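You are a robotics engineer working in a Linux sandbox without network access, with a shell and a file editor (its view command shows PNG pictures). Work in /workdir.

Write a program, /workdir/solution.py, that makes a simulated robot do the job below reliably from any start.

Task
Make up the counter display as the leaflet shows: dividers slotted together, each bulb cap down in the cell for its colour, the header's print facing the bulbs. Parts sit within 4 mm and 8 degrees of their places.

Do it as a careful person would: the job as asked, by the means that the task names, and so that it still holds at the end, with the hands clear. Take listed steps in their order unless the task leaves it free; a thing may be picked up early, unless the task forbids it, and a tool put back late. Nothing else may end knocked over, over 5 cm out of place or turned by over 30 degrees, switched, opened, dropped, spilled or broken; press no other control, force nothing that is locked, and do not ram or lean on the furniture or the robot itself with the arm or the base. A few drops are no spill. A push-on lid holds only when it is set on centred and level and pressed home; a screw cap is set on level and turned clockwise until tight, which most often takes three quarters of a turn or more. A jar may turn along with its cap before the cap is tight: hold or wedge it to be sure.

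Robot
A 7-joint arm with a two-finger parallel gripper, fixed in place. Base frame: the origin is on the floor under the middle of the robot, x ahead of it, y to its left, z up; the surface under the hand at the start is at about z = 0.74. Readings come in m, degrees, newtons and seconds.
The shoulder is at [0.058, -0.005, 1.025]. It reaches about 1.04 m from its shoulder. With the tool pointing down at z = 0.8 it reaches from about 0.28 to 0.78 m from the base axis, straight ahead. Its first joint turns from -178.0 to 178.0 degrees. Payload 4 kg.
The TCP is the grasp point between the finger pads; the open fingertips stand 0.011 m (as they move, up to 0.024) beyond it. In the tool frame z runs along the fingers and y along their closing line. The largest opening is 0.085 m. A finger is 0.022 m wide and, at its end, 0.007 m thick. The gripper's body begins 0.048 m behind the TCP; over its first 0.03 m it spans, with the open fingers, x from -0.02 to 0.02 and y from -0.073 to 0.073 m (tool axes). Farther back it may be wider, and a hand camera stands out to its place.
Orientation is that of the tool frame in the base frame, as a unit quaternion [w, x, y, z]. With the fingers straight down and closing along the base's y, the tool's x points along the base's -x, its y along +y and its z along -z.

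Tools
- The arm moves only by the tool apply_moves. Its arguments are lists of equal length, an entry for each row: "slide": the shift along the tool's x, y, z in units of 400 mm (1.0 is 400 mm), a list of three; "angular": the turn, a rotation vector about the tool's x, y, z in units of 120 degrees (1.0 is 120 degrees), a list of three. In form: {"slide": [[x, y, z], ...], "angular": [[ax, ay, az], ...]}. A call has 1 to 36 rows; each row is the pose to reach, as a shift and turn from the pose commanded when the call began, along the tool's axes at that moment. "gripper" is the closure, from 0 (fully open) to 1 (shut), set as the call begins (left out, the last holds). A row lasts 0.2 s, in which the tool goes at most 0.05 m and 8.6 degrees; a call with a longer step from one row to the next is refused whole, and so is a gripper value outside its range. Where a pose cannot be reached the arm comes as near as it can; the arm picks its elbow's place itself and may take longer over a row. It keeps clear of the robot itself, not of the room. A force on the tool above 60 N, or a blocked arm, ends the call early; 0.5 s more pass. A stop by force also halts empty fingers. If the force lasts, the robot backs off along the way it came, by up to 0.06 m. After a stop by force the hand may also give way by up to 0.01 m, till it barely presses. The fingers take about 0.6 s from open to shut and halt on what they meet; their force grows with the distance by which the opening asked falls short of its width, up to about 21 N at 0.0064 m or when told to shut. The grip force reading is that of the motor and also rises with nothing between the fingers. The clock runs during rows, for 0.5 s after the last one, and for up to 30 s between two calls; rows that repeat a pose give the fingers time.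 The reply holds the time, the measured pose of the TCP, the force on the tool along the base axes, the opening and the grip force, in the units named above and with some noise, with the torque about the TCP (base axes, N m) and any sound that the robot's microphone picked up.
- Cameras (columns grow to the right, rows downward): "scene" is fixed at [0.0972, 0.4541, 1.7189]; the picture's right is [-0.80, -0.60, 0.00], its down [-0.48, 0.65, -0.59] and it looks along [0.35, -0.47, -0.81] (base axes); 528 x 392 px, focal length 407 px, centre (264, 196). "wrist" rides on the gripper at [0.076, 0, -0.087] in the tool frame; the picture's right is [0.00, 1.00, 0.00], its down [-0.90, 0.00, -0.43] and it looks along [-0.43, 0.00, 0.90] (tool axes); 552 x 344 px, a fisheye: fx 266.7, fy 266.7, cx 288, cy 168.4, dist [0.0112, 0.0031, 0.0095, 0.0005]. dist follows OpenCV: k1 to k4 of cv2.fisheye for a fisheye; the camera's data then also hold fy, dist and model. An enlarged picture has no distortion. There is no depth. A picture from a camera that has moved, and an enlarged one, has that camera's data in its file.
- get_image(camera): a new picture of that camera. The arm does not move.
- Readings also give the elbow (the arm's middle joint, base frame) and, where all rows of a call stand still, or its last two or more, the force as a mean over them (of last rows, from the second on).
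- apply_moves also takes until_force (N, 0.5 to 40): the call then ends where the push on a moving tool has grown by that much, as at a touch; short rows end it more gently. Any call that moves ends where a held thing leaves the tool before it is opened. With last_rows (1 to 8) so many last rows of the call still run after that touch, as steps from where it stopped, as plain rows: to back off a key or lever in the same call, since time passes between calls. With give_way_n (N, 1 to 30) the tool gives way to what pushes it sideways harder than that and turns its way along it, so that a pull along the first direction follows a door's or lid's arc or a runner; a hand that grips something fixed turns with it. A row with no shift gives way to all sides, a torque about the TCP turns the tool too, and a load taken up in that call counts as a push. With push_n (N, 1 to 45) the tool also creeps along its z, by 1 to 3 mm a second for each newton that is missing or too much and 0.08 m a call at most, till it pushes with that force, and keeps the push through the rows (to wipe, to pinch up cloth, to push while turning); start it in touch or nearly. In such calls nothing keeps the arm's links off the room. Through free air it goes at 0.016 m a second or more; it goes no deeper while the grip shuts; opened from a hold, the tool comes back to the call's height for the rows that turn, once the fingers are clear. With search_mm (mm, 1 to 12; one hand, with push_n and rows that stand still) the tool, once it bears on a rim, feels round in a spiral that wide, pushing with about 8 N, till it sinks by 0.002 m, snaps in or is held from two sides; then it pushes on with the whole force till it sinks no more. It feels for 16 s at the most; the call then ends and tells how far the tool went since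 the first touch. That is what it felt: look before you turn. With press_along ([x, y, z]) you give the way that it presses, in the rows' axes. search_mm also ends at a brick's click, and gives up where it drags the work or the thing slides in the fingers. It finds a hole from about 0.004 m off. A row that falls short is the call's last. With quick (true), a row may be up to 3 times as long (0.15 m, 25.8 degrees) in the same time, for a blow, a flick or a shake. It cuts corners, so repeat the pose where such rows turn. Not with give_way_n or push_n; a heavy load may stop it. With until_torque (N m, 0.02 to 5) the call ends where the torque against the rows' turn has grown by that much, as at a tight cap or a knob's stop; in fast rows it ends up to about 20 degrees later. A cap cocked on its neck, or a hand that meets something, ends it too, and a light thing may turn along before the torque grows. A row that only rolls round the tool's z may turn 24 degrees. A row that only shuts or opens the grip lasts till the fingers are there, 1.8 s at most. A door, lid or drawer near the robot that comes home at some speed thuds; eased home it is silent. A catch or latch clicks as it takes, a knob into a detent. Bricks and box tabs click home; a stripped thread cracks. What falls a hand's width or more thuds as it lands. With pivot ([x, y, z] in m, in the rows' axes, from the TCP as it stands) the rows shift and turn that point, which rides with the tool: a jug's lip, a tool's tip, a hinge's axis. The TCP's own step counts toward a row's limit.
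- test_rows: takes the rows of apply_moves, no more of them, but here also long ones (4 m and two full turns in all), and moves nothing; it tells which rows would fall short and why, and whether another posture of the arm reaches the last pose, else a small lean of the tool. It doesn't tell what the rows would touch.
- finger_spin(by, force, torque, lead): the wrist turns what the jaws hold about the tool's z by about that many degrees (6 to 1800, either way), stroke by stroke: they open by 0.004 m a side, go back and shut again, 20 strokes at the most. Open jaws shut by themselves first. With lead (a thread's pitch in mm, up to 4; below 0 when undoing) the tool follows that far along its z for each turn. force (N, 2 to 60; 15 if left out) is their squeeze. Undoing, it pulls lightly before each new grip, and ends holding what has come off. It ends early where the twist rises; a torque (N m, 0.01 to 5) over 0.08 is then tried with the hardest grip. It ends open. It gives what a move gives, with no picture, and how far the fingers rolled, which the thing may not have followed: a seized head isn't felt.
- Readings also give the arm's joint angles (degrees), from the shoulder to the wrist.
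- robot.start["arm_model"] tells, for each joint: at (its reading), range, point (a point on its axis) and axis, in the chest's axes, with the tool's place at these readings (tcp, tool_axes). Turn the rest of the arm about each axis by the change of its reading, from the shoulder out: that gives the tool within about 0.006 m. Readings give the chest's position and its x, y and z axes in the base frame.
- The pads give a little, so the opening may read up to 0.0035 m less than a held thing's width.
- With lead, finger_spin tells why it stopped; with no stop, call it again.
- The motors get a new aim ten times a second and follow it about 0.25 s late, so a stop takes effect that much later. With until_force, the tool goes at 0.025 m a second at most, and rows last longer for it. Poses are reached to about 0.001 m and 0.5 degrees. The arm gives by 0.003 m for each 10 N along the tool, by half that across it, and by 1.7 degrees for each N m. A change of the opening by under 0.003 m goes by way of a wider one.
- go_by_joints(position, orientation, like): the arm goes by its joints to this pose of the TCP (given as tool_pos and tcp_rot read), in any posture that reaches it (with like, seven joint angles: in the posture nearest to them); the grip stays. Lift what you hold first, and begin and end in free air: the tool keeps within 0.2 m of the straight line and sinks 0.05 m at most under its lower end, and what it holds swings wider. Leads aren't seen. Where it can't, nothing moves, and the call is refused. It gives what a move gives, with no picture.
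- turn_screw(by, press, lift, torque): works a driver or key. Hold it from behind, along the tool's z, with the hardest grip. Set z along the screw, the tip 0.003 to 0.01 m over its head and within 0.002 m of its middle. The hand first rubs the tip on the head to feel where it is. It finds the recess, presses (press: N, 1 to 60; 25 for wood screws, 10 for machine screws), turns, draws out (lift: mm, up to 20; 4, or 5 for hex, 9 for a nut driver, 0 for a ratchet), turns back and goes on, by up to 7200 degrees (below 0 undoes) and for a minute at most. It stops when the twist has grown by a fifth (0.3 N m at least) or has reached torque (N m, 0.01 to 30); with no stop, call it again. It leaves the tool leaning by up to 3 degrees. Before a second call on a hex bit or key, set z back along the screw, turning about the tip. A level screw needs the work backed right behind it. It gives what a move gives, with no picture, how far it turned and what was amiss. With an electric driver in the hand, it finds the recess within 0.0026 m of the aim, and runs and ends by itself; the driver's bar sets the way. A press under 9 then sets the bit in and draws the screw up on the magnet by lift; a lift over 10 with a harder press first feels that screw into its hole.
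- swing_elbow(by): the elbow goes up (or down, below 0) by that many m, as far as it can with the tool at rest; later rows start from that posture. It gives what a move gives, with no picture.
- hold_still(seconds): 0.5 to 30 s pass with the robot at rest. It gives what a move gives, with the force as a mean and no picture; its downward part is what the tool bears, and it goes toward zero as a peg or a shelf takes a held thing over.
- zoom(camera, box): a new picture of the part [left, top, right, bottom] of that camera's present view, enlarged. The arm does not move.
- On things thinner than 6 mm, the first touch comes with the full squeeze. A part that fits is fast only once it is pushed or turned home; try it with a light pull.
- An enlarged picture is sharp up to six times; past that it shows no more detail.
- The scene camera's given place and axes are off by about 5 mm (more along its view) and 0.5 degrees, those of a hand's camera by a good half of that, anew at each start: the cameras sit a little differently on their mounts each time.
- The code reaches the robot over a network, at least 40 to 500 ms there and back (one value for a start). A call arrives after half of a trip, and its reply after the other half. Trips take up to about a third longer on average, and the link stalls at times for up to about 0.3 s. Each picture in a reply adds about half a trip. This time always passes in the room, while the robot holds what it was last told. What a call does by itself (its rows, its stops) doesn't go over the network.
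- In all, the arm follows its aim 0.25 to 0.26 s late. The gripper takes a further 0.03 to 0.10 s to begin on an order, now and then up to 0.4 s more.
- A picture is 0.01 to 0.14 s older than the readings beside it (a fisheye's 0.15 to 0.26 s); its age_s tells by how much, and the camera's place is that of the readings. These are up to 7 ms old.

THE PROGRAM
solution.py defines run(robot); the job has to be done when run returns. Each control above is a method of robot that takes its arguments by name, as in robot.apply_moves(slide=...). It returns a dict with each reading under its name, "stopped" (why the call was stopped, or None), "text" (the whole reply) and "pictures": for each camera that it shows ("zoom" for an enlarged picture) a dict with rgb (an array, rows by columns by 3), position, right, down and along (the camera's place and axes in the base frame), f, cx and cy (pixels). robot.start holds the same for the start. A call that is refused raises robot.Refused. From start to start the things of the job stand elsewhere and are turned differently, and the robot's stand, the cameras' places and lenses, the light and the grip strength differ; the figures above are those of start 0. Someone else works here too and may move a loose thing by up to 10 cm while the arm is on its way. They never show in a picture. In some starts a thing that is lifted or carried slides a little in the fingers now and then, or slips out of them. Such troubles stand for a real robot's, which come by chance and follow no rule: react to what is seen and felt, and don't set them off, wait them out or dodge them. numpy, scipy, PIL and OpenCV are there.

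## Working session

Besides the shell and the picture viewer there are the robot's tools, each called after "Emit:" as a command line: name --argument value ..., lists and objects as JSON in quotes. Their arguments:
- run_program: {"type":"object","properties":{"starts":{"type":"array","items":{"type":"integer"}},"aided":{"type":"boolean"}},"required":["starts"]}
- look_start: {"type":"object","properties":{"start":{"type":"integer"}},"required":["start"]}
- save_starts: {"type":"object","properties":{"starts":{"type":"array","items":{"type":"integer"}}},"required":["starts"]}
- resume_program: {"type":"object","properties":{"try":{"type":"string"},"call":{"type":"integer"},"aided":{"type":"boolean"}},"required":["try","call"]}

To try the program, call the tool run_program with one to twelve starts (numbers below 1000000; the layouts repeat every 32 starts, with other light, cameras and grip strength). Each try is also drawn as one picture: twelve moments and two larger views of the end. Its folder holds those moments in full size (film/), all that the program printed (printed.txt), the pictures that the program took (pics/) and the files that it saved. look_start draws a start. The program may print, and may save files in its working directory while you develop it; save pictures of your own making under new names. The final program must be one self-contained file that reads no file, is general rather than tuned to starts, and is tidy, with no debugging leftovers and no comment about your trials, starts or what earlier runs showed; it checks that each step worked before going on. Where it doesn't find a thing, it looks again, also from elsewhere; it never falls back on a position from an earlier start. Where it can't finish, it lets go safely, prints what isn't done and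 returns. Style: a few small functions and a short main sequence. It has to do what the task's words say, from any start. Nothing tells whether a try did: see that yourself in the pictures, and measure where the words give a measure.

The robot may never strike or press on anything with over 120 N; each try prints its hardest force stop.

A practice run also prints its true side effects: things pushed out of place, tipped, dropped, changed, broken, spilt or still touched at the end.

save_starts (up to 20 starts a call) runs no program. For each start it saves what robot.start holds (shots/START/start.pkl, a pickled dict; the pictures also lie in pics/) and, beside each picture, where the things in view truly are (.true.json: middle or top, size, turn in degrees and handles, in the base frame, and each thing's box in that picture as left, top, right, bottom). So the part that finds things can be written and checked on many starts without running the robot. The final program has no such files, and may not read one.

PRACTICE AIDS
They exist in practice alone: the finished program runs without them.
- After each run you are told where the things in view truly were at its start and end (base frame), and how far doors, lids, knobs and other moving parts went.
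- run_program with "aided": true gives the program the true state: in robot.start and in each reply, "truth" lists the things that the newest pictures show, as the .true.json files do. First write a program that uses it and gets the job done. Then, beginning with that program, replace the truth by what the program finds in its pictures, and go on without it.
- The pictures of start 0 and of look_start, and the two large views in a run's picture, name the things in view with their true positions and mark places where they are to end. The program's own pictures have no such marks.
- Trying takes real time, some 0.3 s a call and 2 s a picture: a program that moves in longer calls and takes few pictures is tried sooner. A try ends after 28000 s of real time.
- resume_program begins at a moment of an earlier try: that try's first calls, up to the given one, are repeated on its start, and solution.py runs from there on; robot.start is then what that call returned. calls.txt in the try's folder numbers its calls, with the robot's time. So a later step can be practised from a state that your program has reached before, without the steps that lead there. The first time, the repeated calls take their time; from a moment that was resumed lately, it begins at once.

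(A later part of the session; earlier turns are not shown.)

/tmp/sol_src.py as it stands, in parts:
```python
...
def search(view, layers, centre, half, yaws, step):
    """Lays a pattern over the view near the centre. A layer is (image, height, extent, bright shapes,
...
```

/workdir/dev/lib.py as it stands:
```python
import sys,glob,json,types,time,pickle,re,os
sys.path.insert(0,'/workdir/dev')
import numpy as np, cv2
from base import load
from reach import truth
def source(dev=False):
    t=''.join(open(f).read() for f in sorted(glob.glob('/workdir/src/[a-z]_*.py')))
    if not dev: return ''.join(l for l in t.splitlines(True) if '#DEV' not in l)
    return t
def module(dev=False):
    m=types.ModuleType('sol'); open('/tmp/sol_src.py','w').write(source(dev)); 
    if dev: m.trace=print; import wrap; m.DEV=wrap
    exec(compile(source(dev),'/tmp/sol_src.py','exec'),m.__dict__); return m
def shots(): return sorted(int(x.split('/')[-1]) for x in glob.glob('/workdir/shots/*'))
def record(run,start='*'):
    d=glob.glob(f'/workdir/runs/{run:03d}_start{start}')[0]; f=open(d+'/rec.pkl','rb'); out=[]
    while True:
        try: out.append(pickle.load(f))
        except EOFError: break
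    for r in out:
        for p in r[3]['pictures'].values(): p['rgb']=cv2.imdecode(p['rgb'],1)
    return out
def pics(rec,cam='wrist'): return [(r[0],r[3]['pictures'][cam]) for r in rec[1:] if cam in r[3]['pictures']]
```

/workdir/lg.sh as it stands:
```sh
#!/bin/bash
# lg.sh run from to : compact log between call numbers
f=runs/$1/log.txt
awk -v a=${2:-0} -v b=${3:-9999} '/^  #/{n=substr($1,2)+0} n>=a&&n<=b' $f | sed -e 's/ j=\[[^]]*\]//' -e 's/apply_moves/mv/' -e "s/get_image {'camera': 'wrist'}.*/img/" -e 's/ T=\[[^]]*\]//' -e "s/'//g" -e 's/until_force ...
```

Emit:
run_program --starts '[3,4,6,7,8,9,10,11]' --aided true

```text
start 3: the program ran to its end; ended at 309 s after 159 calls; force stops 0; side effects: none; picture: runs/015_start3/film.png
truly, at the start (base frame, m): display tray middle [0.447, 0.044, 0.769], turned -7.0 degrees; long divider middle [0.508, 0.342, 0.761], turned -105.0 degrees; long divider middle [0.549, 0.331, 0.761], turned -105.0 degrees; short divider middle [0.387, 0.375, 0.761], turned -105.0 degrees; short divider middle [0.427, 0.364, 0.761], turned -105.0 degrees; short divider middle [0.468, 0.353, 0.761], turned -105.0 degrees; header card middle [0.587, 0.321, 0.823], turned -105.0 degrees; yellow party bulb middle [0.674, -0.347, 0.776], turned -21.0 degrees; blue party bulb middle [0.31, -0.255, 0.776], turned 46.0 degrees; green party bulb middle [0.523, -0.504, 0.776], turned -83.0 degrees; red party bulb middle [0.545, -0.168, 0.776], turned 2.0 degrees; blue party bulb middle [0.632, -0.196, 0.776], turned 166.0 degrees; green party bulb middle [0.419, -0.517, 0.776], turned -169.0 degrees; red party bulb middle [0.657, -0.443, 0.776], turned 70.0 degrees; yellow party bulb middle [0.354, -0.123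, 0.776], turned 92.0 degrees; green party bulb middle [0.32, -0.35, 0.776], turned -72.0 degrees
truly, at the end (base frame, m): display tray middle [0.447, 0.043, 0.769], turned -7.0 degrees; long divider middle [0.45, 0.07, 0.775], turned 173.0 degrees; long divider middle [0.444, 0.008, 0.775], turned 173.0 degrees; short divider middle [0.508, 0.032, 0.775], turned -96.0 degrees; short divider middle [0.447, 0.039, 0.775], turned -96.0 degrees; short divider middle [0.385, 0.046, 0.775], turned -96.0 degrees; header card middle [0.587, 0.32, 0.823], turned -105.0 degrees; yellow party bulb middle [0.674, -0.347, 0.776], turned -21.0 degrees; blue party bulb middle [0.31, -0.255, 0.776], turned 46.0 degrees; green party bulb middle [0.523, -0.504, 0.776], turned -83.0 degrees; red party bulb middle [0.545, -0.168, 0.776], turned 2.0 degrees; blue party bulb middle [0.355, 0.05, 0.78], turned -140.0 degrees; green party bulb middle [0.419, -0.517, 0.776], turned -169.0 degrees; red party bulb middle [0.657, -0.443, 0.776], turned 70.0 degrees; yellow party bulb middle [0.485, 0.098, 0.78], turned 160.0 degrees; green party bulb middle [0.361, 0.113, 0.78], turned -4.0 degrees
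Not finished: a green bulb is out of reach
calls 159 real s 258

start 4: the program ran to its end; ended at 638 s after 277 calls; force stops 0; side effects: cd header is still touched; picture: runs/015_start4/film.png
truly, at the start (base frame, m): display tray middle [0.335, 0.365, 0.769], turned -36.0 degrees; long divider middle [0.136, 0.588, 0.761], turned -57.0 degrees; long divider middle [0.171, 0.61, 0.761], turned -57.0 degrees; short divider middle [0.03, 0.52, 0.761], turned -57.0 degrees; short divider middle [0.065, 0.543, 0.761], turned -57.0 degrees; short divider middle [0.1, 0.565, 0.761], turned -57.0 degrees; header card middle [0.205, 0.632, 0.823], turned -57.0 degrees; yellow party bulb middle [0.443, 0.495, 0.776], turned 157.0 degrees; blue party bulb middle [0.352, 0.114, 0.776], turned -96.0 degrees; green party bulb middle [0.83, 0.253, 0.776], turned 73.0 degrees; red party bulb middle [0.677, 0.363, 0.776], turned -154.0 degrees; blue party bulb middle [0.573, 0.457, 0.776], turned 129.0 degrees; green party bulb middle [0.455, 0.081, 0.776], turned -55.0 degrees; red party bulb middle [0.662, -0.068, 0.776], turned -72.0 degrees; yellow party bulb middle [0.549, 0.197, 0.78], turned -46.0 degrees; green party bulb middle [0.551, -0.049, 0.776], turned -47.0 degrees
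truly, at the end (base frame, m): display tray middle [0.338, 0.366, 0.769], turned -37.0 degrees; long divider middle [0.355, 0.387, 0.775], turned -37.0 degrees; long divider middle [0.317, 0.339, 0.775], turned -37.0 degrees; short divider middle [0.386, 0.326, 0.775], turned -129.0 degrees; short divider middle [0.336, 0.363, 0.775], turned -128.0 degrees; short divider middle [0.286, 0.4, 0.775], turned -128.0 degrees; header card middle [0.356, 0.347, 0.982], turned -38.0 degrees; yellow party bulb middle [0.398, 0.394, 0.78], turned 151.0 degrees; blue party bulb middle [0.447, 0.357, 0.78], turned -73.0 degrees; green party bulb middle [0.324, 0.294, 0.78], turned 112.0 degrees; red party bulb middle [0.362, 0.344, 0.78], turned -146.0 degrees; blue party bulb middle [0.262, 0.418, 0.78], turned 137.0 degrees; green party bulb middle [0.298, 0.469, 0.78], turned -17.0 degrees; red party bulb middle [0.374, 0.257, 0.78], turned 12.0 degrees; yellow party bulb middle [0.225, 0.369, 0.78], turned -7.0 degrees; green party bulb middle [0.311, 0.382, 0.78], turned 7.0 degrees
Not finished: the tray was not found again
calls 277 real s 527

start 6: the program ran to its end; ended at 320 s after 109 calls; force stops 0; side effects: cd short2 is still touched; picture: runs/015_start6/film.png
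truly, at the start (base frame, m): display tray middle [0.271, 0.482, 0.769], turned -47.0 degrees; long divider middle [0.081, 0.699, 0.761], turned -54.0 degrees; long divider middle [0.115, 0.724, 0.761], turned -54.0 degrees; short divider middle [-0.021, 0.625, 0.761], turned -54.0 degrees; short divider middle [0.013, 0.65, 0.761], turned -54.0 degrees; short divider middle [0.047, 0.674, 0.761], turned -54.0 degrees; header card middle [0.147, 0.747, 0.823], turned -54.0 degrees; yellow party bulb middle [0.227, 0.27, 0.776], turned -68.0 degrees; blue party bulb middle [0.466, 0.124, 0.776], turned 138.0 degrees; green party bulb middle [0.527, 0.049, 0.776], turned -175.0 degrees; red party bulb middle [0.547, 0.282, 0.78], turned 177.0 degrees; blue party bulb middle [0.481, 0.54, 0.776], turned -33.0 degrees; green party bulb middle [0.553, 0.46, 0.776], turned -106.0 degrees; red party bulb middle [0.415, 0.327, 0.78], turned -45.0 degrees; yellow party bulb middle [0.711, 0.389, 0.776], turned -151.0 degrees; green party bulb middle [0.359, 0.176, 0.776], turned -90.0 degrees
truly, at the end (base frame, m): display tray middle [0.272, 0.482, 0.769], turned -47.0 degrees; long divider middle [0.291, 0.506, 0.784], turned -46.0 degrees; long divider middle [0.247, 0.458, 0.775], turned -47.0 degrees; short divider middle [-0.02, 0.626, 0.761], turned -54.0 degrees; short divider middle [0.014, 0.651, 0.761], turned -54.0 degrees; short divider middle [0.227, 0.525, 0.811], turned -137.0 degrees; header card middle [0.147, 0.747, 0.823], turned -54.0 degrees; yellow party bulb middle [0.227, 0.27, 0.776], turned -68.0 degrees; blue party bulb middle [0.466, 0.124, 0.776], turned 138.0 degrees; green party bulb middle [0.527, 0.049, 0.776], turned -175.0 degrees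; red party bulb middle [0.547, 0.282, 0.78], turned 177.0 degrees; blue party bulb middle [0.481, 0.54, 0.776], turned -33.0 degrees; green party bulb middle [0.553, 0.46, 0.776], turned -106.0 degrees; red party bulb middle [0.415, 0.327, 0.78], turned -45.0 degrees; yellow party bulb middle [0.711, 0.389, 0.776], turned -151.0 degrees; green party bulb middle [0.359, 0.176, 0.776], turned -90.0 degrees
Not finished: a short divider would not go in
calls 109 real s 315

start 7: the program ran to its end; ended at 535 s after 266 calls; force stops 0; side effects: none; picture: runs/015_start7/film.png
truly, at the start (base frame, m): display tray middle [0.425, -0.065, 0.769], turned -89.0 degrees; long divider middle [0.525, 0.227, 0.761], turned -80.0 degrees; long divider middle [0.567, 0.234, 0.761], turned -80.0 degrees; short divider middle [0.401, 0.205, 0.761], turned -80.0 degrees; short divider middle [0.443, 0.213, 0.761], turned -80.0 degrees; short divider middle [0.484, 0.22, 0.761], turned -80.0 degrees; header card middle [0.606, 0.241, 0.823], turned -80.0 degrees; yellow party bulb middle [0.548, -0.519, 0.776], turned -36.0 degrees; blue party bulb middle [0.55, -0.403, 0.776], turned 61.0 degrees; green party bulb middle [0.617, -0.22, 0.776], turned -157.0 degrees; red party bulb middle [0.573, 0.016, 0.776], turned -111.0 degrees; blue party bulb middle [0.275, -0.359, 0.776], turned -64.0 degrees; green party bulb middle [0.441, -0.44, 0.78], turned -90.0 degrees; red party bulb middle [0.264, -0.224, 0.776], turned 136.0 degrees; yellow party bulb middle [0.44, -0.316, 0.78], turned -90.0 degrees; green party bulb middle [0.248, -0.134, 0.776], turned 45.0 degrees
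truly, at the end (base frame, m): display tray middle [0.426, -0.066, 0.769], turned -89.0 degrees; long divider middle [0.453, -0.065, 0.775], turned -89.0 degrees; long divider middle [0.391, -0.067, 0.775], turned -89.0 degrees; short divider middle [0.423, -0.128, 0.775], turned -178.0 degrees; short divider middle [0.422, -0.066, 0.775], turned -178.0 degrees; short divider middle [0.421, -0.004, 0.775], turned -178.0 degrees; header card middle [0.605, 0.24, 0.823], turned -80.0 degrees; yellow party bulb middle [0.359, 0.026, 0.78], turned -5.0 degrees; blue party bulb middle [0.422, 0.026, 0.78], turned 92.0 degrees; green party bulb middle [0.422, -0.036, 0.78], turned -127.0 degrees; red party bulb middle [0.484, -0.034, 0.78], turned -95.0 degrees; blue party bulb middle [0.257, -0.283, 0.759], turned -28.0 degrees; green party bulb middle [0.441, -0.44, 0.78], turned -90.0 degrees; red party bulb middle [0.422, -0.097, 0.78], turned -178.0 degrees; yellow party bulb middle [0.484, -0.097, 0.78], turned -59.0 degrees; green party bulb middle [0.483, 0.027, 0.78], turned 92.0 degrees
Not finished: a blue bulb could not be taken
calls 266 real s 475

start 8: the program ran to its end; ended at 116 s after 53 calls; force stops 0; side effects: none; picture: runs/015_start8/film.png
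truly, at the start (base frame, m): display tray middle [0.546, 0.126, 0.769], turned -85.0 degrees; long divider middle [0.509, 0.446, 0.761], turned -107.0 degrees; long divider middle [0.55, 0.434, 0.761], turned -107.0 degrees; short divider middle [0.389, 0.484, 0.761], turned -107.0 degrees; short divider middle [0.429, 0.471, 0.761], turned -107.0 degrees; short divider middle [0.469, 0.459, 0.761], turned -107.0 degrees; header card middle [0.587, 0.422, 0.823], turned -107.0 degrees; yellow party bulb middle [0.693, -0.361, 0.776], turned -152.0 degrees; blue party bulb middle [0.345, -0.284, 0.776], turned 8.0 degrees; green party bulb middle [0.775, -0.226, 0.776], turned 68.0 degrees; red party bulb middle [0.658, -0.063, 0.776], turned -10.0 degrees; blue party bulb middle [0.509, -0.413, 0.776], turned 179.0 degrees; green party bulb middle [0.374, -0.163, 0.776], turned 10.0 degrees; red party bulb middle [0.525, -0.112, 0.78], turned -90.0 degrees; yellow party bulb middle [0.378, -0.082, 0.776], turned -39.0 degrees; green party bulb middle [0.686, -0.156, 0.776], turned 32.0 degrees
truly, at the end (base frame, m): display tray middle [0.546, 0.126, 0.769], turned -85.0 degrees; long divider middle [0.509, 0.446, 0.761], turned -107.0 degrees; long divider middle [0.55, 0.434, 0.761], turned -107.0 degrees; short divider middle [0.389, 0.484, 0.761], turned -107.0 degrees; short divider middle [0.574, 0.134, 0.775], turned -85.0 degrees; short divider middle [0.469, 0.459, 0.761], turned -107.0 degrees; header card middle [0.587, 0.422, 0.823], turned -107.0 degrees; yellow party bulb middle [0.693, -0.361, 0.776], turned -152.0 degrees; blue party bulb middle [0.345, -0.284, 0.776], turned 8.0 degrees; green party bulb middle [0.775, -0.226, 0.776],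 turned 68.0 degrees; red party bulb middle [0.658, -0.063, 0.776], turned -10.0 degrees; blue party bulb middle [0.509, -0.413, 0.776], turned 179.0 degrees; green party bulb middle [0.374, -0.163, 0.776], turned 10.0 degrees; red party bulb middle [0.525, -0.112, 0.78], turned -90.0 degrees; yellow party bulb middle [0.378, -0.082, 0.776], turned -39.0 degrees; green party bulb middle [0.686, -0.156, 0.776], turned 32.0 degrees
Not finished: a long divider could not be taken
calls 53 real s 121

start 9: the program ran to its end; ended at 655 s after 283 calls; force stops 0; side effects: cd header is still touched; picture: runs/015_start9/film.png
truly, at the start (base frame, m): display tray middle [0.381, 0.355, 0.769], turned -42.0 degrees; long divider middle [0.229, 0.643, 0.761], turned -46.0 degrees; long divider middle [0.259, 0.672, 0.761], turned -46.0 degrees; short divider middle [0.139, 0.555, 0.761], turned -46.0 degrees; short divider middle [0.169, 0.584, 0.761], turned -46.0 degrees; short divider middle [0.199, 0.613, 0.761], turned -46.0 degrees; header card middle [0.287, 0.7, 0.823], turned -46.0 degrees; yellow party bulb middle [0.651, 0.358, 0.776], turned -81.0 degrees; blue party bulb middle [0.555, -0.021, 0.776], turned -137.0 degrees; green party bulb middle [0.629, -0.099, 0.776], turned 12.0 degrees; red party bulb middle [0.671, -0.033, 0.776], turned 61.0 degrees; blue party bulb middle [0.609, 0.134, 0.78], turned -45.0 degrees; green party bulb middle [0.708, 0.192, 0.776], turned 122.0 degrees; red party bulb middle [0.357, 0.155, 0.776], turned -168.0 degrees; yellow party bulb middle [0.498, 0.496, 0.776], turned 98.0 degrees; green party bulb middle [0.736, 0.042, 0.776], turned 179.0 degrees
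truly, at the end (base frame, m): display tray middle [0.382, 0.351, 0.769], turned -42.0 degrees; long divider middle [0.401, 0.372, 0.775], turned -42.0 degrees; long divider middle [0.359, 0.326, 0.775], turned -42.0 degrees; short divider middle [0.426, 0.307, 0.775], turned -132.0 degrees; short divider middle [0.381, 0.348, 0.775], turned -132.0 degrees; short divider middle [0.334, 0.39, 0.775], turned -132.0 degrees; header card middle [0.412, 0.319, 0.983], turned 137.0 degrees; yellow party bulb middle [0.449, 0.286, 0.78], turned -63.0 degrees; blue party bulb middle [0.315, 0.323, 0.78], turned -59.0 degrees; green party bulb middle [0.352, 0.462, 0.78], turned 92.0 degrees; red party bulb middle [0.407, 0.24, 0.78], turned 110.0 degrees; blue party bulb middle [0.311, 0.41, 0.78], turned -13.0 degrees; green party bulb middle [0.357, 0.369, 0.78], turned 170.0 degrees; red party bulb middle [0.399, 0.415, 0.78], turned -140.0 degrees; yellow party bulb middle [0.445, 0.374, 0.78], turned 97.0 degrees; green party bulb middle [0.36, 0.282, 0.78], turned -118.0 degrees
Not finished: the tray was not found again
calls 283 real s 581

start 10: the program ran to its end; ended at 654 s after 273 calls; force stops 0; side effects: cd header is still touched; picture: runs/015_start10/film.png
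truly, at the start (base frame, m): display tray middle [0.257, 0.378, 0.769], turned -135.0 degrees; long divider middle [0.184, 0.661, 0.761], turned -39.0 degrees; long divider middle [0.211, 0.694, 0.761], turned -39.0 degrees; short divider middle [0.104, 0.564, 0.761], turned -39.0 degrees; short divider middle [0.131, 0.597, 0.761], turned -39.0 degrees; short divider middle [0.157, 0.629, 0.761], turned -39.0 degrees; header card middle [0.236, 0.724, 0.823], turned -39.0 degrees; yellow party bulb middle [0.542, 0.048, 0.776], turned 82.0 degrees; blue party bulb middle [0.779, 0.214, 0.776], turned -52.0 degrees; green party bulb middle [0.432, 0.069, 0.776], turned -150.0 degrees; red party bulb middle [0.493, 0.415, 0.776], turned -72.0 degrees; blue party bulb middle [0.709, 0.0, 0.776], turned -18.0 degrees; green party bulb middle [0.595, -0.056, 0.776], turned 67.0 degrees; red party bulb middle [0.381, 0.264, 0.776], turned 49.0 degrees; yellow party bulb middle [0.581, 0.37, 0.776], turned 176.0 degrees; green party bulb middle [0.674, 0.311, 0.776], turned 141.0 degrees
truly, at the end (base frame, m): display tray middle [0.256, 0.376, 0.769], turned -135.0 degrees; long divider middle [0.276, 0.357, 0.775], turned -135.0 degrees; long divider middle [0.232, 0.4, 0.775], turned -135.0 degrees; short divider middle [0.211, 0.335, 0.775], turned -44.0 degrees; short divider middle [0.254, 0.378, 0.775], turned -44.0 degrees; short divider middle [0.298, 0.422, 0.775], turned -45.0 degrees; header card middle [0.294, 0.356, 0.982], turned -27.0 degrees; yellow party bulb middle [0.275, 0.488, 0.78], turned 157.0 degrees; blue party bulb middle [0.319, 0.444, 0.78], turned -6.0 degrees; green party bulb middle [0.363, 0.401, 0.78], turned -105.0 degrees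; red party bulb middle [0.144, 0.356, 0.78], turned -27.0 degrees; blue party bulb middle [0.231, 0.443, 0.78], turned 60.0 degrees; green party bulb middle [0.188, 0.4, 0.78], turned 158.0 degrees; red party bulb middle [0.32, 0.356, 0.78], turned 63.0 degrees; yellow party bulb middle [0.276, 0.312, 0.78], turned -154.0 degrees; green party bulb middle [0.276, 0.4, 0.78], turned -174.0 degrees
Not finished: the tray was not found again
calls 273 real s 556

start 11: the program ran to its end; ended at 629 s after 306 calls; force stops 0; side effects: cd header is still touched; picture: runs/015_start11/film.png
truly, at the start (base frame, m): display tray middle [0.497, -0.012, 0.769], turned -91.0 degrees; long divider middle [0.475, 0.305, 0.761], turned -91.0 degrees; long divider middle [0.517, 0.304, 0.761], turned -91.0 degrees; short divider middle [0.349, 0.307, 0.761], turned -91.0 degrees; short divider middle [0.391, 0.307, 0.761], turned -91.0 degrees; short divider middle [0.433, 0.306, 0.761], turned -91.0 degrees; header card middle [0.557, 0.304, 0.823], turned -91.0 degrees; yellow party bulb middle [0.678, -0.091, 0.776], turned 7.0 degrees; blue party bulb middle [0.658, -0.478, 0.776], turned -133.0 degrees; green party bulb middle [0.336, -0.322, 0.776], turned 159.0 degrees; red party bulb middle [0.688, -0.188, 0.776], turned 160.0 degrees; blue party bulb middle [0.259, -0.043, 0.776], turned -128.0 degrees; green party bulb middle [0.331, -0.14, 0.776], turned -59.0 degrees; red party bulb middle [0.681, 0.076, 0.776], turned 25.0 degrees; yellow party bulb middle [0.387, -0.484, 0.776], turned -114.0 degrees; green party bulb middle [0.544, -0.503, 0.776], turned 74.0 degrees
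truly, at the end (base frame, m): display tray middle [0.496, -0.011, 0.769], turned -91.0 degrees; long divider middle [0.524, -0.012, 0.775], turned -91.0 degrees; long divider middle [0.462, -0.01, 0.775], turned -91.0 degrees; short divider middle [0.491, -0.073, 0.775], turned 178.0 degrees; short divider middle [0.493, -0.011, 0.775], turned 178.0 degrees; short divider middle [0.494, 0.051, 0.775], turned 178.0 degrees; header card middle [0.468, -0.06, 0.922], turned -117.0 degrees; yellow party bulb middle [0.554, -0.043, 0.78], turned 21.0 degrees; blue party bulb middle [0.431, 0.021, 0.78], turned -89.0 degrees; green party bulb middle [0.494, 0.02, 0.78], turned -143.0 degrees; red party bulb middle [0.428, -0.102, 0.78], turned 158.0 degrees; blue party bulb middle [0.553, -0.106, 0.78], turned -114.0 degrees; green party bulb middle [0.557, 0.081, 0.78], turned 0.0 degrees; red party bulb middle [0.492, -0.043, 0.78], turned 8.0 degrees; yellow party bulb middle [0.433, 0.084, 0.78], turned -40.0 degrees; green party bulb middle [0.43, -0.041, 0.78], turned 148.0 degrees
Not finished: a header would not go in
calls 306 real s 531
```

```bash
cd /workdir; cat > dev/ev.py <<'E'
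import sys,glob,re
import numpy as np
for d in sorted(glob.glob(f'/workdir/runs/{int(sys.argv[1]):03d}_start*'),key=lambda d:int(d.split('start')[1])):
    L=open(d+'/log.txt').read().split('\n'); n=0; out=[]; miss=0; tries=0
    for l in L:
        m=re.match(r'  #(\d+)',l)
        if m: n=int(m[1])
        if 'left the tool' in l: out.append(f'#{n} SLIP '+re.search(r'p=\[.*?\]',l)[0])
        elif m and 'stopped' in l and 'as much as was asked' not in l and 'it sank' not in l: out.append(f'#{n} '+l[l.index('stopped'):][:90])
        m=re.search(r'TRUE held (\w+) moved in hand mm \(tool axes\) \[(.*?)\].*tilt (\d+)',l)
        if m and (np.abs(np.array(m[2].split(),float)).max()>2.6 or int(m[3])>2): out.append(f'#{n} slid {m[1]} [{m[2]}] tilt {m[3]}')
        m=re.search(r'held .* tray \[(.*?)\]',l)
        if m and np.abs(np.array(m[1].split(),float)).max()>0.004: out.append(f'#{n} tray moved {m[1]}')
        if 'tray None' in l: out.append(f'#{n} notray')
        m=re.search(r'short of seat (\S+)',l)
        if m:
            tries+=1
            if float(m[1])>0.003: out.append(f'#{n} short {float(m[1])*1000:.0f}')
        if l.startswith('NOTE'): out.append(f'#{n} '+l[5:])
    print(d.split('/')[-1],f'({tries} puts):','; '.join(out))
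E
python dev/ev.py 15; grep RACK runs/015*/log.txt | cut -c10-; grep -h PLAN runs/015*/log.txt | sort | uniq -c
```

```text
015_start3 (10 puts): #128 short 11; #142 short 11
015_start4 (17 puts): #24 slid divider [ 1.6 -0.1  1.9] tilt 4; #94 slid bulb [-0.9 -1.4 -1.2] tilt 3; #138 slid bulb [-1.5 -0.8  3.5] tilt 0; #142 short 4; #171 short 10; #244 short 11; #256 slid bulb [ 0.2 -0.5 -3.4] tilt 0; #269 notray
015_start6 (10 puts): #23 slid divider [-7.8  0.6  0.6] tilt 0; #26 short 6; #30 slid divider [-12.5   0.9  -4.3] tilt 4; #33 short 5; #37 slid divider [-12.4   0.8  -4.8] tilt 5; #40 short 5; #44 slid divider [-14.6   0.8  -4.1] tilt 4; #46 short 5; #78 short 25; #86 short 25; #93 short 25; #100 short 25; #107 short 25
015_start7 (14 puts): #132 short 10; #148 short 6; #169 short 10; #228 short 10
015_start8 (1 puts): #27 slid divider [ 8.5 -0.   0.3] tilt 0
015_start9 (18 puts): #102 short 10; #116 short 11; #130 short 9; #171 short 10; #185 short 10; #197 tray moved -0.0049 -0.001 ; #267 slid header [4.1 1.  0.7] tilt 0; #272 short 37; #276 notray; #276 slid header [-5.3  0.6  0.5] tilt 1
015_start10 (17 puts): #122 slid bulb [ 0.3 -1.   3.7] tilt 0; #124 short 4; #152 short 10; #193 short 10; #221 short 9; #260 notray; #266 notray
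015_start11 (17 puts): #24 slid divider [0.3 0.4 4.1] tilt 3; #41 short 4; #84 short 4; #125 short 10; #196 short 10; #227 slid bulb [-1.6 -0.7  3.8] tilt 0; #230 short 4; #255 notray; #255 slid bulb [-1.5 -0.3  3.2] tilt 0; #259 slid bulb [-1.3 -0.8  3.6] tilt 1; #261 short 4; #272 notray; #280 notray; #280 slid header [2.5 0.3 2.7] tilt 2; #288 notray; #288 slid header [ 3.  -0.1  2.7] tilt 2; #296 notray; #296 slid header [ 3.2 -0.1  2.3] tilt 2; #304 notray; #304 slid header [3.1 0.3 2.9] tilt 2
start10/log.txt:RACK 0.6581217 [0.151 0.633] -40.00000000000002
start11/log.txt:RACK 0.57346743 [0.431 0.301] -90.00000000000001
start3/log.txt:RACK 0.53035057 [0.466 0.35 ] -105.99999999999999
start4/log.txt:RACK 0.46079448 [0.104 0.56 ] -58.00000000000002
start6/log.txt:RACK 0.4268464 [0.049 0.673] -54.00000000000002
start7/log.txt:RACK 0.64000195 [0.484 0.214] -80.00000000000003
start8/log.txt:RACK 0.6122398 [0.467 0.452] 72.0
start9/log.txt:RACK 0.671218 [0.202 0.609] -46.00000000000001
      8 PLAN grybbgryybgr
```

```bash
cd /workdir; ./lg.sh 015_start7 232 266 170; python - <<'E'
import sys; sys.path.insert(0,'dev')
from lib import *
rec=record(15,7); last=None
for n,name,kw,r in rec:
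    b=[(t['centre'],t['tilt']) for t in r.get('truth',[]) if 'blue' in t['name'] and t['centre'][0]<0.33]
    if b and b!=last: print(n,b); last=b
E
./lg.sh 015_start6 13 34 170
```

```text
  #232 mv {rows: 15} t=478.8 p=[0.2194, -0.2717, 0.8913] F=[-0.8, 0.8, 0.3] w=0.0501 g=0.1  
  #233 img
  #234 mv {gripper: 0.176, rows: 9} t=481.8 p=[0.2553, -0.2702, 0.8357] F=[0.1, 0.2, 0.8] w=0.0699 g=0.0  
  #235 img
   pairs [array([-7.8, -0. ]), array([-9.,  0.]), array([ 0.1, -0.2])]
   TRUE bulb err mm fit [  3.9 -13.5  10.5] high [  3.9 -13.2  10.5] found 0.79 tilt 76
  #236 mv {uf: 4.0, rows: 12} t=485.4 p=[0.2534, -0.2683, 0.7824] F=[0.6, -0.5, 0.7] w=0.0699 g=0.7 stopped in row 12: force; the commanded pose now lies on the rows line
  #237 mv {gripper: 0.176, rows: 1} t=486.2 p=[0.2534, -0.2683, 0.7824] F=[-0.1, -0.5, 0.0] w=0.0699 g=0.1  
  #238 mv {rows: 5} t=487.9 p=[0.2534, -0.2683, 0.8319] F=[-0.3, -0.7, 0.4] w=0.0699 g=0.1  
GRIP (180, 0, 315) 0.3669922681286058
  #239 mv {rows: 9} t=490.4 p=[0.2215, -0.2701, 0.8923] F=[-0.1, 0.8, -0.1] w=0.0699 g=0.2  
  #240 img
  #241 mv {gripper: 0.176, rows: 9} t=493.4 p=[0.2532, -0.2687, 0.8346] F=[-0.2, -0.7, 0.4] w=0.0699 g=0.1  
  #242 img
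   pairs [array([-8. ,  0.7]), array([-9. ,  0.7]), array([-0.5,  0.4])]
   TRUE bulb err mm fit [  4.3 -13.1  10.5] high [  3.8 -13.5  10.5] found 0.77 tilt 76
  #243 mv {uf: 4.0, rows: 12} t=497.0 p=[0.2543, -0.2704, 0.7821] F=[0.4, -1.0, 0.9] w=0.0699 g=0.5 stopped in row 12: force; the commanded pose now lies on the rows line
  #244 mv {gripper: 0.176, rows: 1} t=497.9 p=[0.2531, -0.2694, 0.7819] F=[0.8, -0.9, 0.3] w=0.0699 g=0.8  
  #245 mv {rows: 5} t=499.5 p=[0.2555, -0.2696, 0.8315] F=[-0.4, 1.0, -0.5] w=0.0699 g=0.0  
GRIP (180, 0, 315) 0.3603256014619395
  #246 mv {rows: 9} t=502.1 p=[0.2195, -0.2697, 0.8917] F=[0.4, -0.9, -0.6] w=0.0699 g=0.1  
  #247 img
  #248 mv {gripper: 0.176, rows: 9} t=505.1 p=[0.253, -0.2688, 0.8366] F=[0.1, 0.0, 0.0] w=0.0699 g=0.0  
  #249 img
   pairs [array([-7.6,  0.2]), array([-8.7,  0.2]), array([-0.1, -0. ])]
   TRUE bulb err mm fit [  4.8 -12.3  10.5] high [  4.7 -12.2  10.5] found 0.77 tilt 76
  #250 mv {uf: 4.0, rows: 13} t=508.8 p=[0.2537, -0.2697, 0.782] F=[-0.1, 0.1, 1.4] w=0.0699 g=0.7 stopped in row 13: force; the commanded pose now lies on the rows line,
  #251 mv {gripper: 0.176, rows: 1} t=509.7 p=[0.2536, -0.2697, 0.782] F=[-0.1, 0.7, 2.0] w=0.0699 g=0.1  
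  #252 mv {rows: 5} t=511.3 p=[0.2532, -0.2695, 0.8324] F=[0.5, 0.5, 0.7] w=0.0699 g=0.0  
GRIP (180, 0, 315) 0.3603256014619395
  #253 mv {rows: 9} t=513.9 p=[0.2205, -0.2679, 0.8913] F=[-0.4, -0.5, -0.1] w=0.0699 g=0.0  
  #254 img
  #255 mv {gripper: 0.176, rows: 9} t=517.1 p=[0.2514, -0.2702, 0.8353] F=[0.7, -0.9, -0.4] w=0.0699 g=0.1  
  #256 img
   pairs [array([-7.1, -0.3]), array([-8.1, -0.3]), array([ 0. , -0.1])]
   TRUE bulb err mm fit [  5.2 -13.   10.5] high [  5.2 -12.9  10.5] found 0.77 tilt 76
  #257 mv {uf: 4.0, rows: 12} t=520.6 p=[0.2528, -0.2709, 0.7815] F=[0.1, 1.3, 0.5] w=0.0699 g=0.8 stopped in row 12: force; the commanded pose now lies on the rows line,
  #258 mv {gripper: 0.176, rows: 1} t=521.5 p=[0.2522, -0.2704, 0.782] F=[-0.3, -0.4, 1.2] w=0.0699 g=0.6  
  #259 mv {rows: 5} t=523.1 p=[0.2507, -0.2698, 0.8327] F=[-0.2, 0.1, 0.2] w=0.0699 g=0.0  
GRIP (180, 0, 315) 0.37699226812860614
  #260 mv {rows: 9} t=525.6 p=[0.2172, -0.272, 0.8929] F=[0.2, 0.2, 0.3] w=0.0699 g=0.1  
  #261 img
  #262 mv {gripper: 0.176, rows: 9} t=528.6 p=[0.2521, -0.2684, 0.8359] F=[-0.2, -0.3, -0.7] w=0.0699 g=0.1  
  #263 img
   pairs [array([-7.8,  0.4]), array([-9. ,  0.5]), array([-0.1, -0.2])]
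   TRUE bulb err mm fit [  4.7 -12.9  10.5] high [  4.6 -12.8  10.5] found 0.79 tilt 76
  #264 mv {uf: 4.0, rows: 12} t=532.1 p=[0.2546, -0.268, 0.7824] F=[-0.2, 0.1, 0.9] w=0.0699 g=0.1 stopped in row 12: force; the commanded pose now lies on the rows line,
  #265 mv {gripper: 0.176, rows: 1} t=533.0 p=[0.2547, -0.268, 0.7824] F=[0.8, -0.2, 0.8] w=0.0699 g=0.1  
  #266 mv {rows: 5} t=534.6 p=[0.253, -0.2684, 0.8336] F=[-0.8, -0.6, 0.0] w=0.0699 g=0.0  
0 [([0.275, -0.359, 0.776], 0)]
154 [([0.258, -0.283, 0.759], 76)]
243 [([0.258, -0.283, 0.759], 75)]
244 [([0.258, -0.282, 0.759], 76)]
250 [([0.258, -0.283, 0.759], 75)]
251 [([0.258, -0.283, 0.759], 76)]
257 [([0.257, -0.283, 0.759], 76)]
  #13 mv {rows: 12} t=35.8 p=[0.0448, 0.6341, 1.0335] F=[-0.4, -0.1, 0.4] w=0.0849 g=0.0  
  #14 img
RACK 0.4268464 [0.049 0.673] -54.00000000000002
GRIP ((0.05199999999999996), 180, 0, 0, 0) 4.354467256658289
  #15 mv {rows: 6} t=38.6 p=[0.0667, 0.7005, 0.9529] F=[-0.1, -0.3, 0.5] w=0.0849 g=0.0  
  #16 img
   card fit [-0.      0.0002 -0.0155] 35 34 [0 0 0 0 0 0 0 0 0 0 0 0] [0 0 0 0 0 0 0 0 0 0 0 0]
   rack 0.47142658
GRIP ((0.05199999999999996), 180, 0, 0, 0) 4.348248684448519
  #17 mv {gripper: 0.776, rows: 8} t=41.5 p=[0.1169, 0.6512, 0.8317] F=[0.7, 0.8, -0.8] w=0.0195 g=0.1  
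  #18 img
   card fit [-0.     -0.0015  0.1309] 26 28 [0 0 0 0 0 0 0 0 0 0 0 0] [1 1 1 1 1 1 0 0 0 0 0 0]
   TRUE card err mm [-7.8 -0.4  0. ] yaw -0.1 tilt 0
  #19 mv {uf: 4.0, rows: 9} t=44.0 p=[0.1157, 0.6502, 0.7873] F=[0.6, 0.2, -0.6] w=0.0195 g=0.0  
  #20 mv {gripper: 1.0, rows: 1} t=45.0 p=[0.1157, 0.6503, 0.7884] F=[0.3, 0.8, -0.1] w=0.0023 g=27.5  
  #21 mv {rows: 7} t=47.0 p=[0.1155, 0.6503, 0.8176] F=[0.5, -0.2, -1.2] w=0.0023 g=27.6  
  #22 mv {rows: 15} t=50.6 p=[0.3267, 0.4625, 0.8668] F=[0.6, -0.1, -0.3] w=0.0023 g=27.5  
  #23 img
   tray fit [-0.0006 -0.     -0.004 ] [(20, 20), (24, 24), (14, 14), (3, 3), (97, 97)]
   card fit [ 0.004   0.0001 -0.0899] 16 20 [1 1 1 1 1 1 0 0 0 0 0 0] [1 1 1 1 1 1 0 0 0 0 0 0]
   held [0.004  0.0001 0.    ] tray [-0.0006 -0.    ]
   TRUE held divider moved in hand mm (tool axes) [-7.8  0.6  0.6] left after look [-11.9   0.8   0.6] tilt 0
  #24 mv {uf: 4.0, rows: 9} t=53.6 p=[0.3231, 0.4662, 0.8234] F=[-0.1, 0.6, 0.4] w=0.0023 g=27.5  
  #25 mv {rows: 2} t=54.5 p=[0.3239, 0.4666, 0.8241] F=[0.5, -0.1, 0.3] w=0.0023 g=27.9  
  #26 mv {uf: 6.0, rows: 6} t=56.4 p=[0.3241, 0.467, 0.8068] F=[0.1, -1.2, 0.4] w=0.0023 g=27.2 stopped in row 6: force; the commanded pose now lies on the rows line, as 
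   short of seat 0.005549732583600919
  #27 mv {push_n: 7.0, search_mm: 4, press_along: [(0.0052528797894050945), (0.002094755715105228), (0.9999840094983582)], rows: 3} t=73.5 p=[0.324, 0.468, 0.8067] F=[1.5
  #28 mv {rows: 4} t=74.9 p=[0.3225, 0.4675, 0.8181] F=[0.2, -0.3, -0.5] w=0.0023 g=27.6  
  #29 mv {rows: 4} t=76.3 p=[0.3218, 0.4668, 0.864] F=[0.5, -0.9, -0.6] w=0.0023 g=27.6  
  #30 img
   tray fit [ 0.0002  0.     -0.0565] [(20, 24), (24, 24), (15, 15), (2, 3), (93, 105)]
   card fit [ 0.     -0.0001  0.1863] 8 20 [0 0 0 0 0 0 0 0 0 0 0 0] [1 1 1 1 1 1 0 0 0 0 0 0]
   held None tray [0.0002 0.    ]
   TRUE held divider moved in hand mm (tool axes) [-12.5   0.9  -4.3] left after look None tilt 4
  #31 mv {uf: 4.0, rows: 9} t=79.0 p=[0.323, 0.4663, 0.8222] F=[0.0, 0.5, -0.5] w=0.0023 g=27.4  
  #32 mv {rows: 2} t=80.0 p=[0.3239, 0.4663, 0.8222] F=[-0.8, -0.6, 0.3] w=0.0023 g=27.4  
  #33 mv {uf: 6.0, rows: 6} t=81.6 p=[0.3244, 0.4669, 0.8066] F=[-0.6, 0.0, 0.8] w=0.0023 g=28.1 stopped in row 6: force; the commanded pose now lies on the rows line, as
   short of seat 0.005357376665427127
  #34 mv {push_n: 7.0, search_mm: 4, press_along: [(-0.0005402431093992294), (-0.0063028362763243445), (0.9999799909959481)], rows: 3} t=98.8 p=[0.3235, 0.4673, 0.8064] F
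```

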